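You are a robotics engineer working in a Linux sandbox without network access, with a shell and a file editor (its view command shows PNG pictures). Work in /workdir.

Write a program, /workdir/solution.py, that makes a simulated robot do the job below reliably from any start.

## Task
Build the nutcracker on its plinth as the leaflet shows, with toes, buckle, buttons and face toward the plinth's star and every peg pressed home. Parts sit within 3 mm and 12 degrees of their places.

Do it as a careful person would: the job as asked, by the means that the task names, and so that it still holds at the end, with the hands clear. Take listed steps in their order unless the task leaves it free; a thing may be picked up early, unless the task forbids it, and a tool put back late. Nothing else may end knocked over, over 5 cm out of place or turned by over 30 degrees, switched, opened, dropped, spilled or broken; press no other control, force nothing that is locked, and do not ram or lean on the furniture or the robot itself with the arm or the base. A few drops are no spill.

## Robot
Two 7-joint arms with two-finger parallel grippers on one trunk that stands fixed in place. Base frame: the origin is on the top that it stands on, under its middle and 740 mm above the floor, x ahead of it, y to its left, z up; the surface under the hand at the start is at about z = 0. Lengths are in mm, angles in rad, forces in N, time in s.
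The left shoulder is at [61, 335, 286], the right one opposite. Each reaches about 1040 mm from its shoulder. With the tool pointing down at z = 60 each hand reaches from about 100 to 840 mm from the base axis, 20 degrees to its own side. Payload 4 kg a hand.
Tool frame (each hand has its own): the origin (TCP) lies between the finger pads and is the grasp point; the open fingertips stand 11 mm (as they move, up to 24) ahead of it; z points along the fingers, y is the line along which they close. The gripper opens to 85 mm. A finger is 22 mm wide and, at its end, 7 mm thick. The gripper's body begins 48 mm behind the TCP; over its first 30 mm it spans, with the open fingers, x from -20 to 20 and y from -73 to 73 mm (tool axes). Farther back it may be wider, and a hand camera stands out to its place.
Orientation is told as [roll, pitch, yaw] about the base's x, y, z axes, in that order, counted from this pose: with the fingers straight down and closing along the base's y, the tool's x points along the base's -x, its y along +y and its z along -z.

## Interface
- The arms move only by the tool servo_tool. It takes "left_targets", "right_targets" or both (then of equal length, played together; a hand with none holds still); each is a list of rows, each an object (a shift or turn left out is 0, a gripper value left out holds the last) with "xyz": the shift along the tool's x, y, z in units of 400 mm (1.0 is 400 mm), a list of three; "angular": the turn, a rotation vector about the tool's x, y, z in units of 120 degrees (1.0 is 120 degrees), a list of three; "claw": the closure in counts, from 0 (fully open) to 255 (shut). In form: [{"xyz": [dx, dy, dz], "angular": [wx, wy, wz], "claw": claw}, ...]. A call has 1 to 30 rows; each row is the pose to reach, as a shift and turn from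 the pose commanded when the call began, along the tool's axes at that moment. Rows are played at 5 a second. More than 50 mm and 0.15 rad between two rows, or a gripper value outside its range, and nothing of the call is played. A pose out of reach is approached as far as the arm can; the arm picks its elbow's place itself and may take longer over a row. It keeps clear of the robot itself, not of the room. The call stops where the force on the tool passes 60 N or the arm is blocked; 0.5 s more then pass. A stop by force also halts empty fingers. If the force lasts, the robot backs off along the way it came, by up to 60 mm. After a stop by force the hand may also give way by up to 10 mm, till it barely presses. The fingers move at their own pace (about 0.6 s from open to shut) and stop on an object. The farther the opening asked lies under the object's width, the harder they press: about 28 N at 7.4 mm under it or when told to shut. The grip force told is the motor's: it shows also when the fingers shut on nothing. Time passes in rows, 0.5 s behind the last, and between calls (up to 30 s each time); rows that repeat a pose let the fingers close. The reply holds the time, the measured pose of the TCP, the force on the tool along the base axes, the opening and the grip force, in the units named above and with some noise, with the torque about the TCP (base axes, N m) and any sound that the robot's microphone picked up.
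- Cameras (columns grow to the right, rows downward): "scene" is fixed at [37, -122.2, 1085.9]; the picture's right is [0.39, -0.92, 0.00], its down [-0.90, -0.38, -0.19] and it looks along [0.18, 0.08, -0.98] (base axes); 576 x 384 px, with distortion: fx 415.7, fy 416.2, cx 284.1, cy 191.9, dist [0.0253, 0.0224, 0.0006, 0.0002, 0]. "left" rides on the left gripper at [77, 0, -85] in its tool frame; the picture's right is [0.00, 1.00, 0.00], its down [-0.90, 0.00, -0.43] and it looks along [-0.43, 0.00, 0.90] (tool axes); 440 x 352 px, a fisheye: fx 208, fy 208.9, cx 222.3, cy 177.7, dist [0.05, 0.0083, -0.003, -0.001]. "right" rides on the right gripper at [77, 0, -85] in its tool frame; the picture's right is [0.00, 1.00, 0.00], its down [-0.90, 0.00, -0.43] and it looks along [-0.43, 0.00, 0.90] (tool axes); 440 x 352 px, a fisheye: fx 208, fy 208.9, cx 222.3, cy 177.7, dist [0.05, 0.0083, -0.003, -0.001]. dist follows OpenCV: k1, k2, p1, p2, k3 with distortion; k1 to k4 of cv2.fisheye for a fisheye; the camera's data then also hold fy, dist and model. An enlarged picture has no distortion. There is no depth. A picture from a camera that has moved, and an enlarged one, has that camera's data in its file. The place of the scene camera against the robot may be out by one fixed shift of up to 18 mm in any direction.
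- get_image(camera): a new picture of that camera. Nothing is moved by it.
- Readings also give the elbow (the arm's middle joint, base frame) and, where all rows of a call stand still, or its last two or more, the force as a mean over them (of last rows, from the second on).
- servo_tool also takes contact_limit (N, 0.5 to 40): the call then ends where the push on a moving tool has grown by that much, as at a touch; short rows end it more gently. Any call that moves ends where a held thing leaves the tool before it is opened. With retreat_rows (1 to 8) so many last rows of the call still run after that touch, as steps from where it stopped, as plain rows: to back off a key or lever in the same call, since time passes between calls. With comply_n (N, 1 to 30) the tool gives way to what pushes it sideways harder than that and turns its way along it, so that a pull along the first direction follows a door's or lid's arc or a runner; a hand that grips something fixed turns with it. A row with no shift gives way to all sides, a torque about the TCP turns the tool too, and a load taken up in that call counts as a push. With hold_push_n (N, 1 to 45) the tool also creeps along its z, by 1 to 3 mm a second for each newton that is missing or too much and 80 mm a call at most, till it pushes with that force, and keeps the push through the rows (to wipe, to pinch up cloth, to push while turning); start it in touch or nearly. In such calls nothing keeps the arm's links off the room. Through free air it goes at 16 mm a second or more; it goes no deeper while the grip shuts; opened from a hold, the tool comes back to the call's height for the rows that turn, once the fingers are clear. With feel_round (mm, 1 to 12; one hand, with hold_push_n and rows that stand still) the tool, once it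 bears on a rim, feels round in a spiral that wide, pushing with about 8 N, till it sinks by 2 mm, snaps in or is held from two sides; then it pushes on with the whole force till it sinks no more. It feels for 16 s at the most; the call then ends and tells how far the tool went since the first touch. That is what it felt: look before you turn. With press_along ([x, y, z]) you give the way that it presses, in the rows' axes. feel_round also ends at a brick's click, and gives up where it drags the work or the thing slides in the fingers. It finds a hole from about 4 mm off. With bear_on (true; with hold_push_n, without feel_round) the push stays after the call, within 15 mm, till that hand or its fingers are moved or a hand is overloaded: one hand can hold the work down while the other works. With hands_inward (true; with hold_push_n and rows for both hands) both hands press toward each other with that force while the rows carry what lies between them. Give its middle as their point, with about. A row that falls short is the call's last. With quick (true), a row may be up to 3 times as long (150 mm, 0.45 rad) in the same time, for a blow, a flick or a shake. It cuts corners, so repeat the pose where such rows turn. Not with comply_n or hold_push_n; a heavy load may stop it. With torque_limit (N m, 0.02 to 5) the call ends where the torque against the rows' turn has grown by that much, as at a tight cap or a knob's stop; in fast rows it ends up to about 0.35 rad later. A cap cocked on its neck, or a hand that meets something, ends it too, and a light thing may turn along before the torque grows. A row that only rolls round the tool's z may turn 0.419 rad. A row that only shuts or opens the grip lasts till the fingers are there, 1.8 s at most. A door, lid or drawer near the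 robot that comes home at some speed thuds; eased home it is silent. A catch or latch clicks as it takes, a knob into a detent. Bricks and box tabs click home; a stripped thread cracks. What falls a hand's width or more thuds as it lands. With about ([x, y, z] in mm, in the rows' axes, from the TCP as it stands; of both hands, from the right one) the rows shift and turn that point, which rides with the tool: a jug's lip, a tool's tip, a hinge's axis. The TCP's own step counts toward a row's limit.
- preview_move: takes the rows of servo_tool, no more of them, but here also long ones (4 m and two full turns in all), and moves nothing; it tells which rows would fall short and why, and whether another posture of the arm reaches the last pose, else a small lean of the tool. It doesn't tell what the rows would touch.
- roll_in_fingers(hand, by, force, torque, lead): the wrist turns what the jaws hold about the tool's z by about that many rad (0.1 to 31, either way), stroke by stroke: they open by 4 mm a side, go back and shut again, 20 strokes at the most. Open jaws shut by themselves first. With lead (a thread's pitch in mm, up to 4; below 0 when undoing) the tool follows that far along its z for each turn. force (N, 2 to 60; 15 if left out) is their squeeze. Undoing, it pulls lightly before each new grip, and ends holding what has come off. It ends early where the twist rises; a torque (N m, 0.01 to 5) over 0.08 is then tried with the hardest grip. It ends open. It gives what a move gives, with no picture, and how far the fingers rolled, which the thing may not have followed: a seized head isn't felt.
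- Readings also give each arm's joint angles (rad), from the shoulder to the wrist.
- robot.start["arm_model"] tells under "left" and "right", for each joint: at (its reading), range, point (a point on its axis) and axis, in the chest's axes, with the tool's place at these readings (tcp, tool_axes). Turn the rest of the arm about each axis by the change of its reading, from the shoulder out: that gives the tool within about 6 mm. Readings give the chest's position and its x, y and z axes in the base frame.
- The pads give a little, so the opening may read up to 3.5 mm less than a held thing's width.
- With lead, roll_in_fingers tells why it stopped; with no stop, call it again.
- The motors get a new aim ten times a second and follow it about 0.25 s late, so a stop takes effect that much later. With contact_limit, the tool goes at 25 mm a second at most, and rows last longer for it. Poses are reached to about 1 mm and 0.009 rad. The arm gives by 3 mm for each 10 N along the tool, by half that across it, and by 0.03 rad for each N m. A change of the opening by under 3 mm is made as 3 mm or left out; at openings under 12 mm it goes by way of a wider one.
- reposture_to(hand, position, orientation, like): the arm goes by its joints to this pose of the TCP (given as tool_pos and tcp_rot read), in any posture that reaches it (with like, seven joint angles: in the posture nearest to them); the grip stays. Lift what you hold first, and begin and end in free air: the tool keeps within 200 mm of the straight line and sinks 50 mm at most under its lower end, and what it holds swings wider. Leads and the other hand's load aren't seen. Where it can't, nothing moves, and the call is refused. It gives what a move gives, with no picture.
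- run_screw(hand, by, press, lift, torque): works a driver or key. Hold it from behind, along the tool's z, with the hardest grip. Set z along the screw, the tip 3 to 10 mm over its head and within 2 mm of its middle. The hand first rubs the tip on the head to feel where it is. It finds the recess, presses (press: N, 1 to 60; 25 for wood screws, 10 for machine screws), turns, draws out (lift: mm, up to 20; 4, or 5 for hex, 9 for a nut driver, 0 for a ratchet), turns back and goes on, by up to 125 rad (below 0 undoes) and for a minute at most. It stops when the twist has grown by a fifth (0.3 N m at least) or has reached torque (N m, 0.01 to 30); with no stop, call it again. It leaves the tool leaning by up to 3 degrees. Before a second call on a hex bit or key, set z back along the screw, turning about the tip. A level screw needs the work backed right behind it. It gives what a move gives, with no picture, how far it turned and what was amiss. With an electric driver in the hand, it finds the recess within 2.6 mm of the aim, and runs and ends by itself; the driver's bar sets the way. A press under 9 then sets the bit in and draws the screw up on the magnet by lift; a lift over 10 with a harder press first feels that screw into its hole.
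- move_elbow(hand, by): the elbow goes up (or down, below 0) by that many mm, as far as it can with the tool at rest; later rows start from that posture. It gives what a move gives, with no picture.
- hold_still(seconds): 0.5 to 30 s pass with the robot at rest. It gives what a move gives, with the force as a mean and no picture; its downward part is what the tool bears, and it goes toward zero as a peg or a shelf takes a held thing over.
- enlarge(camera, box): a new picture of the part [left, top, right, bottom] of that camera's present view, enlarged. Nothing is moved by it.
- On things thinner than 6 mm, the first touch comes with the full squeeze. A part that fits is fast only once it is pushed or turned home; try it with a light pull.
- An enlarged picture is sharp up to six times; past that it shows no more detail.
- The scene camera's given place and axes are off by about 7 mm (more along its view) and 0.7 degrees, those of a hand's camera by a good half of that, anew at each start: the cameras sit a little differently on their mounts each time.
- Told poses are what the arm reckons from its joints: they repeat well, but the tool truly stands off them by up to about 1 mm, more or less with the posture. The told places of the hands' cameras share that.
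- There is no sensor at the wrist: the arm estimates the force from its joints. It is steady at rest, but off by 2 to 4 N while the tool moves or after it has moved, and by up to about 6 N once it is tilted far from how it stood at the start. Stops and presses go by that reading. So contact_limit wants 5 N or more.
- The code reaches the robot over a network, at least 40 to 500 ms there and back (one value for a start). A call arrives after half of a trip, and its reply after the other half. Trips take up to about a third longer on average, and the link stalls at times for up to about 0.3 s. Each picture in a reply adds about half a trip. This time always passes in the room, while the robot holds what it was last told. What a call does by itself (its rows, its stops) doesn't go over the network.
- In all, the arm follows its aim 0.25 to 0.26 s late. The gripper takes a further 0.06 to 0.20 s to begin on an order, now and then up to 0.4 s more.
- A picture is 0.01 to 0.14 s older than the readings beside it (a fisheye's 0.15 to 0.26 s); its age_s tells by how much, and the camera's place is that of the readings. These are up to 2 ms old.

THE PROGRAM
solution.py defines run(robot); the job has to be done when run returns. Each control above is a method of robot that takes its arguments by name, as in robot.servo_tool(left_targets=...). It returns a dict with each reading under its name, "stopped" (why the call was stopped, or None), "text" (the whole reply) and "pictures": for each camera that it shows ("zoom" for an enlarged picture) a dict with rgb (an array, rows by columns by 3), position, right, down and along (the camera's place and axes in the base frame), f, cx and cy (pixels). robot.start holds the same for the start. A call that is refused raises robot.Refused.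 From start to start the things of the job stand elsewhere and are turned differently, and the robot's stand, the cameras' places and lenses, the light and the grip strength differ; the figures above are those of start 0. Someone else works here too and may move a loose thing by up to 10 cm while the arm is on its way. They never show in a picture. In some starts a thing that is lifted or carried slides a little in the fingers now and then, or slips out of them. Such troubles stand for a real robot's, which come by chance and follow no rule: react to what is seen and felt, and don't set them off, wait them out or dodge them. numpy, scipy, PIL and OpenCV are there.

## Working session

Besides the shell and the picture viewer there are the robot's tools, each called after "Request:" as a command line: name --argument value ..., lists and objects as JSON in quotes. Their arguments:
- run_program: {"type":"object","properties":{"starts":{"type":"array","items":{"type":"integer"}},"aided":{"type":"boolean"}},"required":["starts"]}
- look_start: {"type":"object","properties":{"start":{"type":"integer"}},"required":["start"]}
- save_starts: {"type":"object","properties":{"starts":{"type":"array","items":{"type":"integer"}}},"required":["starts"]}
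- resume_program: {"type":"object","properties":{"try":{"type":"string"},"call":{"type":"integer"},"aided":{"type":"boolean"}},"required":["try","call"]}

Start 0 reads:
t: 0.0
left_tool_pos: [446.5, 112.2, 286.9]
left_tcp_rot: [0.0, -0.002, 0.0]
left_force: [0.0, 0.0, 0.0]
left_wrist_torque: [0.0, 0.0, 0.0]
left_grip_width: 85.2
left_gripper_force: 0.1
left_joint angles: [0.134, 0.396, -0.552, 1.492, 0.211, 1.311, 2.435]
left_elbow: [219.1, 315.0, 675.1]
right_tool_pos: [359.3, -286.5, 346.9]
right_tcp_rot: [0.0, 0.0, 0.0]
right_force: [0.0, 0.0, 0.0]
right_wrist_torque: [0.0, 0.0, 0.0]
right_grip_width: 85.2
right_gripper_force: 0.1
right_joint angles: [1.981, -0.555, 1.185, 1.775, 0.511, 1.593, 2.297]
right_elbow: [154.8, -525.0, 646.0]
chest position: [0.1, 0.1, 285.8]
chest axes: [[1.0, 0.0, 0.0], [0.0, 1.0, 0.0], [0.0, 0.0, 1.0]]
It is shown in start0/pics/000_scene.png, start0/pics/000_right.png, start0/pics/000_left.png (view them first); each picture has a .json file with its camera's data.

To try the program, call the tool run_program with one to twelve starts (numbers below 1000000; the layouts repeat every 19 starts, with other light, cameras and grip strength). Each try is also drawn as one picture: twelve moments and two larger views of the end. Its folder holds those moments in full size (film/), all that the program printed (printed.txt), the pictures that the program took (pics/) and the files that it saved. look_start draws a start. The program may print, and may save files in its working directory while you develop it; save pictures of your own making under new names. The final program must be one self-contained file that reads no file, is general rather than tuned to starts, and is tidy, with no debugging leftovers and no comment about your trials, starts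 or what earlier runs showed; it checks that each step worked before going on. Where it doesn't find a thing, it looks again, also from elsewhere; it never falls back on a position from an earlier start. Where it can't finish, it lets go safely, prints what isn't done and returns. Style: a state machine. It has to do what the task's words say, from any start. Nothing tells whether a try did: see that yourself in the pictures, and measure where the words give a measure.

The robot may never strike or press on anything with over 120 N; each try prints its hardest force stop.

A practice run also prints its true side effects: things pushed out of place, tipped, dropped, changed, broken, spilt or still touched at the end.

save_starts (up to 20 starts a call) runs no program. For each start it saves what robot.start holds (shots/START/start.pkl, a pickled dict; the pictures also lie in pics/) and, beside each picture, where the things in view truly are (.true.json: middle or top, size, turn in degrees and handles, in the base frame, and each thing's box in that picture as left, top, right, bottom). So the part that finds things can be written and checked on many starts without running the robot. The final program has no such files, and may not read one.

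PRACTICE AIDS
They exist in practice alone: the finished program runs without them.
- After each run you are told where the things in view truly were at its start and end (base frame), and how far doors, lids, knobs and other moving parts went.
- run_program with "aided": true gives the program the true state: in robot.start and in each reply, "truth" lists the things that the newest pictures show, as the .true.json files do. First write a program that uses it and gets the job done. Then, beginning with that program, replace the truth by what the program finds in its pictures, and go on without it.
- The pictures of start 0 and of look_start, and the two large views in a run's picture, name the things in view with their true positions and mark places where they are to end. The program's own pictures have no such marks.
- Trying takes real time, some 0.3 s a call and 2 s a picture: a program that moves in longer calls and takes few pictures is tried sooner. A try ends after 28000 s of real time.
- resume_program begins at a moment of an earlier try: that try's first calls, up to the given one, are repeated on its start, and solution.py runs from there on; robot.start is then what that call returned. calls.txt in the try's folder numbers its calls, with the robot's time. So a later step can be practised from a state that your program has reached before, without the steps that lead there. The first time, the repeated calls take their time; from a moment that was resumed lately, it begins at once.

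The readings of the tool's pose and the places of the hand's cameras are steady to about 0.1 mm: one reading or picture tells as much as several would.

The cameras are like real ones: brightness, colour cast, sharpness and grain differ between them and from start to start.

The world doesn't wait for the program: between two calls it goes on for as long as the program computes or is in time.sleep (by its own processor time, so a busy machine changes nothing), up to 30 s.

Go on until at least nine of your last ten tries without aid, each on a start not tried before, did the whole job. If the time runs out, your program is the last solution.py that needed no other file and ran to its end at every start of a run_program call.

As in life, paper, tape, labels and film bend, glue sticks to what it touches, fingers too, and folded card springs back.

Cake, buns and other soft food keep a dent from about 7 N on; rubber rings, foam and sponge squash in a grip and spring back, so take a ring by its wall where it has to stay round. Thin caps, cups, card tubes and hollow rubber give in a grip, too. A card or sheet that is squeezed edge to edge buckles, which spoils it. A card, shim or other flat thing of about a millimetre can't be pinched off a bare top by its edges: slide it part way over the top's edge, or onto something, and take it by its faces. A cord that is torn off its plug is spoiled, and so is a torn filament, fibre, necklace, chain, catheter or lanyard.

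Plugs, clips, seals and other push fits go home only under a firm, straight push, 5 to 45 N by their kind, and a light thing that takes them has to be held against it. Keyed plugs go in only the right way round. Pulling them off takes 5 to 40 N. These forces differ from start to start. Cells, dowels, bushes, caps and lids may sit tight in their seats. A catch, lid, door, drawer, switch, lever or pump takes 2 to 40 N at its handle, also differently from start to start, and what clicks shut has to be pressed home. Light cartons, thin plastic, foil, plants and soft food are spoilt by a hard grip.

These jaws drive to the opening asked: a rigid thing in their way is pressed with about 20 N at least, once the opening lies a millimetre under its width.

```bash
cd /workdir; ls -laR . | head -50; for f in start0/pics/*.json; do echo $f; cat $f; echo; done; nproc; free -g; python3 -c "import cv2, scipy, numpy, sys; print(cv2.__version__, scipy.__version__, numpy.__version__, sys.version)"; pip list 2>/dev/null
```

```text
.:
total 16
drwxr-xr-x  4 agent agent 4096 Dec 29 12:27 .
drwxr-xr-x 22 root  root  4096 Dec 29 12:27 ..
drwxr-xr-x  2 agent agent 4096 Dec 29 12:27 pics
drwxr-xr-x  3 agent agent 4096 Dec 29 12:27 start0

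./pics:
total 8
drwxr-xr-x 2 agent agent 4096 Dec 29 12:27 .
drwxr-xr-x 4 agent agent 4096 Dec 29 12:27 ..

./start0:
total 12
drwxr-xr-x 3 agent agent 4096 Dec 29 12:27 .
drwxr-xr-x 4 agent agent 4096 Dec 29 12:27 ..
drwxr-xr-x 2 agent agent 4096 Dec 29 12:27 pics

./start0/pics:
total 828
drwxr-xr-x 2 agent agent   4096 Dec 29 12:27 .
drwxr-xr-x 3 agent agent   4096 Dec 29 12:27 ..
-rw-r--r-- 1 agent agent    267 Jan  1  1970 000_left.json
-rw-r--r-- 1 agent agent 264079 Jan  1  1970 000_left.png
-rw-r--r-- 1 agent agent    265 Jan  1  1970 000_right.json
-rw-r--r-- 1 agent agent 218050 Jan  1  1970 000_right.png
-rw-r--r-- 1 agent agent    272 Jan  1  1970 000_scene.json
-rw-r--r-- 1 agent agent 339919 Jan  1  1970 000_scene.png
start0/pics/000_left.json
{"position": [368.6, 112.6, 372.0], "right": [-0.0001, 1.0, -0.0018], "down": [0.9017, 0.0008, 0.4324], "along": [0.4324, -0.0016, -0.9017], "f": 208.0, "cx": 222.3, "cy": 177.7, "fy": 208.9, "dist": [0.05, 0.0083, -0.003, -0.001], "model": "fisheye", "age_s": 0.206}
start0/pics/000_right.json
{"position": [282.8, -286.0, 432.4], "right": [0.0004, 1.0, -0.0012], "down": [0.902, 0.0002, 0.4319], "along": [0.4319, -0.0013, -0.902], "f": 208.0, "cx": 222.3, "cy": 177.7, "fy": 208.9, "dist": [0.05, 0.0083, -0.003, -0.001], "model": "fisheye", "age_s": 0.247}
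start0/pics/000_scene.json
{"position": [37.0, -122.2, 1085.9], "right": [0.3896, -0.921, 0.0], "down": [-0.9036, -0.3823, -0.1932], "along": [0.1779, 0.0753, -0.9812], "f": 415.7, "cx": 284.1, "cy": 191.9, "fy": 416.2, "dist": [0.0253, 0.0224, 0.0006, 0.0002, 0], "model": "radial", "age_s": 0.092}
2
               total        used        free      shared  buff/cache   available
Mem:               3           0           3           0           0           3
Swap:              0           0           0
4.12.0 1.16.1 2.3.5 3.13.15 (main, Aug  5 2026, 12:25:43) [GCC 15.3.0]
```

View /workdir/start0/pics/000_scene.png

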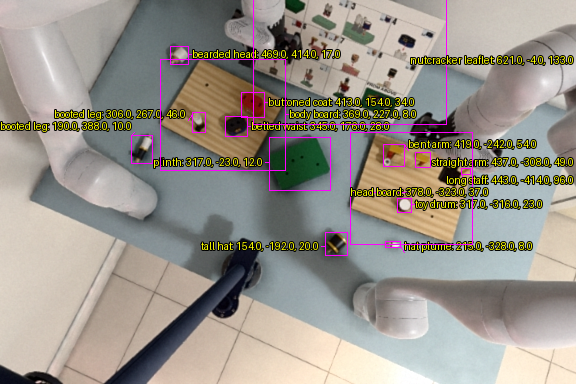

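View /workdir/start0/pics/000_right.png

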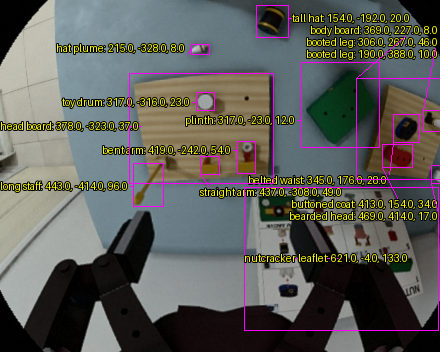

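View /workdir/start0/pics/000_left.png

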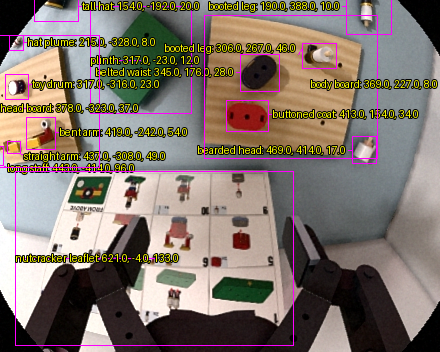

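Request:
save_starts --starts '[0,1,2,3,4,5,6,7,8,9,10,11,12,13,14,15,16,17,18]'

```text
shots/0: start.pkl, pics/000_scene.true.json, pics/000_right.true.json, pics/000_left.true.json
shots/1: start.pkl, pics/000_scene.true.json, pics/000_right.true.json, pics/000_left.true.json
shots/2: start.pkl, pics/000_scene.true.json, pics/000_right.true.json, pics/000_left.true.json
shots/3: start.pkl, pics/000_scene.true.json, pics/000_right.true.json, pics/000_left.true.json
shots/4: start.pkl, pics/000_scene.true.json, pics/000_right.true.json, pics/000_left.true.json
shots/5: start.pkl, pics/000_scene.true.json, pics/000_right.true.json, pics/000_left.true.json
shots/6: start.pkl, pics/000_scene.true.json, pics/000_right.true.json, pics/000_left.true.json
shots/7: start.pkl, pics/000_scene.true.json, pics/000_right.true.json, pics/000_left.true.json
shots/8: start.pkl, pics/000_scene.true.json, pics/000_right.true.json, pics/000_left.true.json
shots/9: start.pkl, pics/000_scene.true.json, pics/000_right.true.json, pics/000_left.true.json
shots/10: start.pkl, pics/000_scene.true.json, pics/000_right.true.json, pics/000_left.true.json
shots/11: start.pkl, pics/000_scene.true.json, pics/000_right.true.json, pics/000_left.true.json
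shots/12: start.pkl, pics/000_scene.true.json, pics/000_right.true.json, pics/000_left.true.json
shots/13: start.pkl, pics/000_scene.true.json, pics/000_right.true.json, pics/000_left.true.json
shots/14: start.pkl, pics/000_scene.true.json, pics/000_right.true.json, pics/000_left.true.json
shots/15: start.pkl, pics/000_scene.true.json, pics/000_right.true.json, pics/000_left.true.json
shots/16: start.pkl, pics/000_scene.true.json, pics/000_right.true.json, pics/000_left.true.json
shots/17: start.pkl, pics/000_scene.true.json, pics/000_right.true.json, pics/000_left.true.json
shots/18: start.pkl, pics/000_scene.true.json, pics/000_right.true.json, pics/000_left.true.json
```

Request:
look_start --start 1

```text
t: 0.0
left_tool_pos: [452.7, 83.4, 285.7]
left_tcp_rot: [0.0, 0.0, 0.002]
left_force: [0.0, 0.0, 0.0]
left_wrist_torque: [0.0, 0.0, 0.0]
left_grip_width: 85.1
left_gripper_force: 0.2
left_joint angles: [0.262, 0.429, -0.454, 1.426, 0.188, 1.328, 2.414]
left_elbow: [228.0, 291.0, 669.1]
right_tool_pos: [479.8, -255.8, 281.8]
right_tcp_rot: [0.002, 0.0, -0.002]
right_force: [0.0, 0.0, 0.0]
right_wrist_torque: [0.0, 0.0, 0.0]
right_grip_width: 85.1
right_gripper_force: 0.0
right_joint angles: [-0.569, 0.579, -1.222, 1.548, 0.548, 1.4, 2.445]
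right_elbow: [245.1, -460.0, 640.9]
chest position: [-0.0, 0.1, 285.6]
chest axes: [[1.0, 0.0004, 0.0], [-0.0004, 1.0, 0.0], [0.0, 0.0, 1.0]]
pictures: runs/002_start1/pics/000_scene.png, runs/002_start1/pics/000_right.png, runs/002_start1/pics/000_left.png
```

```bash
cd /workdir; ls -R shots/0; cat shots/0/pics/000_scene.true.json; echo; python3 -c "
import pickle
d=pickle.load(open('shots/0/start.pkl','rb'))
for k,v in d.items():
    if k=='pictures':
        for kk,vv in v.items(): print(kk,{a:(b if a!='rgb' else b.shape) for a,b in vv.items()})
    else: print(k,':',v)
"
```

```text
shots/0:
pics
start.pkl

shots/0/pics:
000_left.json
000_left.png
000_left.true.json
000_right.json
000_right.png
000_right.true.json
000_scene.json
000_scene.png
000_scene.true.json
{"time_s": 0.0, "things": [{"name": "plinth", "centre": [317.0, -23.0, 12.0], "size": [140.0, 100.0, 24.0], "yaw": -45.0, "tilt": 0, "foot_top_z": [0.0, 24.0], "box": [269, 137, 330, 190]}, {"name": "belted waist", "centre": [345.0, 176.0, 28.0], "size": [62.0, 42.0, 26.0], "yaw": -42.0, "tilt": 0, "foot_top_z": [15.0, 41.0], "box": [225, 116, 247, 136]}, {"name": "bent arm", "centre": [419.0, -242.0, 54.0], "size": [34.0, 45.0, 49.0], "yaw": -87.0, "tilt": 2, "foot_top_z": [29.0, 79.0], "box": [383, 144, 404, 166]}, {"name": "straight arm", "centre": [437.0, -308.0, 49.0], "size": [34.0, 18.0, 60.0], "yaw": -87.0, "tilt": 1, "foot_top_z": [19.0, 79.0], "box": [415, 152, 430, 167]}, {"name": "long staff", "centre": [443.0, -414.0, 96.0], "size": [14.0, 14.0, 186.0], "yaw": -87.0, "tilt": 0, "foot_top_z": [3.0, 189.0], "box": [461, 168, 470, 174]}, {"name": "booted leg", "centre": [190.0, 388.0, 10.0], "size": [22.0, 33.0, 82.0], "yaw": 97.0, "tilt": 89, "foot_top_z": [-3.0, 24.0], "box": [131, 135, 152, 163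]}, {"name": "booted leg", "centre": [306.0, 267.0, 46.0], "size": [22.0, 33.0, 82.0], "yaw": -95.0, "tilt": 0, "foot_top_z": [5.0, 87.0], "box": [192, 112, 205, 132]}, {"name": "buttoned coat", "centre": [413.0, 154.0, 34.0], "size": [62.0, 40.0, 58.0], "yaw": -95.0, "tilt": 0, "foot_top_z": [5.0, 63.0], "box": [241, 92, 264, 117]}, {"name": "bearded head", "centre": [469.0, 414.0, 17.0], "size": [34.0, 34.0, 50.0], "yaw": 161.0, "tilt": 90, "foot_top_z": [0.0, 34.0], "box": [170, 46, 188, 64]}, {"name": "tall hat", "centre": [154.0, -192.0, 20.0], "size": [40.0, 40.0, 52.0], "yaw": -118.0, "tilt": 89, "foot_top_z": [-4.0, 44.0], "box": [325, 232, 347, 255]}, {"name": "hat plume", "centre": [215.0, -328.0, 8.0], "size": [15.0, 15.0, 36.0], "yaw": -118.0, "tilt": 90, "foot_top_z": [0.0, 15.0], "box": [385, 241, 400, 247]}, {"name": "toy drum", "centre": [317.0, -316.0, 23.0], "size": [30.0, 30.0, 36.0], "yaw": -87.0, "tilt": 0, "foot_top_z": [5.0, 41.0], "box": [397, 198, 411, 212]}, {"name": "nutcracker leaflet", "centre": [621.0, -4.0, 133.0], "size": [420.0, 193.0, 265.0], "yaw": -90.0, "tilt": 0, "foot_top_z": [0.0, 265.0], "box": [253, -3, 446, 124]}, {"name": "body board", "centre": [369.0, 227.0, 8.0], "size": [270.0, 220.0, 15.0], "yaw": -95.0, "tilt": 0, "foot_top_z": [0.0, 15.0], "box": [160, 59, 285, 170]}, {"name": "head board", "centre": [378.0, -323.0, 37.0], "size": [270.0, 220.0, 73.0], "yaw": -87.0, "tilt": 0, "foot_top_z": [0.0, 73.0], "box": [350, 132, 472, 244]}]}
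stopped : None
text : t: 0.0
left_tool_pos: [446.5, 112.2, 286.9]
left_tcp_rot: [0.0, -0.002, 0.0]
left_force: [0.0, 0.0, 0.0]
left_wrist_torque: [0.0, 0.0, 0.0]
left_grip_width: 85.2
left_gripper_force: 0.1
left_joint angles: [0.134, 0.396, -0.552, 1.492, 0.211, 1.311, 2.435]
left_elbow: [219.1, 315.0, 675.1]
right_tool_pos: [359.3, -286.5, 346.9]
right_tcp_rot: [0.0, 0.0, 0.0]
right_force: [0.0, 0.0, 0.0]
right_wrist_torque: [0.0, 0.0, 0.0]
right_grip_width: 85.2
right_gripper_force: 0.1
right_joint angles: [1.981, -0.555, 1.185, 1.775, 0.511, 1.593, 2.297]
right_elbow: [154.8, -525.0, 646.0]
chest position: [0.1, 0.1, 285.8]
chest axes: [[1.0, 0.0, 0.0], [0.0, 1.0, 0.0], [0.0, 0.0, 1.0]]
t : 0.0
left_tool_pos : [446.5, 112.2, 286.9]
left_tcp_rot : [0.0, -0.002, 0.0]
left_force : [0.0, 0.0, 0.0]
left_wrist_torque : [0.0, 0.0, 0.0]
left_grip_width : 85.2
left_gripper_force : 0.1
left_joint angles : [0.134, 0.396, -0.552, 1.492, 0.211, 1.311, 2.435]
left_elbow : [219.1, 315.0, 675.1]
right_tool_pos : [359.3, -286.5, 346.9]
right_tcp_rot : [0.0, 0.0, 0.0]
right_force : [0.0, 0.0, 0.0]
right_wrist_torque : [0.0, 0.0, 0.0]
right_grip_width : 85.2
right_gripper_force : 0.1
right_joint angles : [1.981, -0.555, 1.185, 1.775, 0.511, 1.593, 2.297]
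right_elbow : [154.8, -525.0, 646.0]
chest position : [0.1, 0.1, 285.8]
chest axes : [[1.0, 0.0, 0.0], [0.0, 1.0, 0.0], [0.0, 0.0, 1.0]]
scene {'position': array([  37. , -122.2, 1085.9]), 'right': array([ 0.3896, -0.921 ,  0.    ]), 'down': array([-0.9036, -0.3823, -0.1932]), 'along': array([ 0.1779,  0.0753, -0.9812]), 'f': 415.7, 'cx': 284.1, 'cy': 191.9, 'fy': 416.2, 'dist': array([0.0253, 0.0224, 0.0006, 0.0002, 0.    ]), 'model': 'radial', 'age_s': 0.092, 'rgb': (384, 576, 3)}
right {'position': array([ 282.8, -286. ,  432.4]), 'right': array([ 4.0e-04,  1.0e+00, -1.2e-03]), 'down': array([9.020e-01, 2.000e-04, 4.319e-01]), 'along': array([ 0.4319, -0.0013, -0.902 ]), 'f': 208.0, 'cx': 222.3, 'cy': 177.7, 'fy': 208.9, 'dist': array([ 0.05  ,  0.0083, -0.003 , -0.001 ]), 'model': 'fisheye', 'age_s': 0.247, 'rgb': (352, 440, 3)}
left {'position': array([368.6, 112.6, 372. ]), 'right': array([-1.0e-04,  1.0e+00, -1.8e-03]), 'down': array([9.017e-01, 8.000e-04, 4.324e-01]), 'along': array([ 0.4324, -0.0016, -0.9017]), 'f': 208.0, 'cx': 222.3, 'cy': 177.7, 'fy': 208.9, 'dist': array([ 0.05  ,  0.0083, -0.003 , -0.001 ]), 'model': 'fisheye', 'age_s': 0.206, 'rgb': (352, 440, 3)}
arm_model : {'left': {'at': [0.13509, 0.39636, -0.55152, 1.49208, 0.21101, 1.31161, 2.43491], 'range': [[-3.05433, 3.05433], [-2.19911, 2.19911], [-3.05433, 3.05433], [0.03491, 2.53073], [-3.05433, 3.05433], [-2.04204, 2.04204], [-3.05433, 3.05433]], 'point': [[60.0, 330.0, -128.3], [60.7, 335.3, 0.0], [142.1, 330.7, 194.1], [218.8, 314.8, 389.5], [368.4, 179.1, 337.5], [446.2, 112.6, 310.5], [446.3, 112.3, 143.0]], 'axis': [[0.0, 0.0, -1.0], [0.1347, 0.9909, 0.0], [0.3826, -0.052, 0.9225], [0.5936, 0.7789, -0.2023], [0.7359, -0.6271, -0.2553], [0.6487, 0.7611, 0.0002], [0.001, -0.0005, -1.0]], 'slides':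 [False, False, False, False, False, False, False], 'tcp': [446.4, 112.3, 1.0], 'tool_axes': [[-1.0, -0.0008, -0.001], [-0.0008, 1.0, -0.0005], [0.001, -0.0005, -1.0]]}, 'right': {'at': [1.98112, -0.55571, 1.18473, 1.775, 0.51051, 1.59296, 2.29773], 'range': [[-3.05433, 3.05433], [-2.19911, 2.19911], [-3.05433, 3.05433], [0.03491, 2.53073], [-3.05433, 3.05433], [-2.04204, 2.04204], [-3.05433, 3.05433]], 'point': [[60.0, -330.0, -128.3], [64.9, -327.9, 0.0], [115.0, -427.1, 178.8], [155.1, -525.2, 360.6], [289.3, -365.8, 368.4], [359.6, -286.6, 370.7], [359.4, -286.4, 203.3]], 'axis': [[0.0, 0.0, 1.0], [-0.917, -0.3989, 0.0], [-0.2104, 0.4838, -0.8495], [-0.6593, 0.5714, 0.4887], [-0.6642, -0.7472, -0.0223], [-0.7474, 0.6644, 0.0001], [0.0, -0.0002, 1.0]], 'slides': [False, False, False, False, False, False, False], 'tcp': [359.4, -286.4, 61.2], 'tool_axes': [[-1.0, -0.0003, 0.0], [-0.0003, 1.0, 0.0002], [0.0, 0.0002, -1.0]]}}
```

View /workdir/runs/002_start1/pics/000_scene.png

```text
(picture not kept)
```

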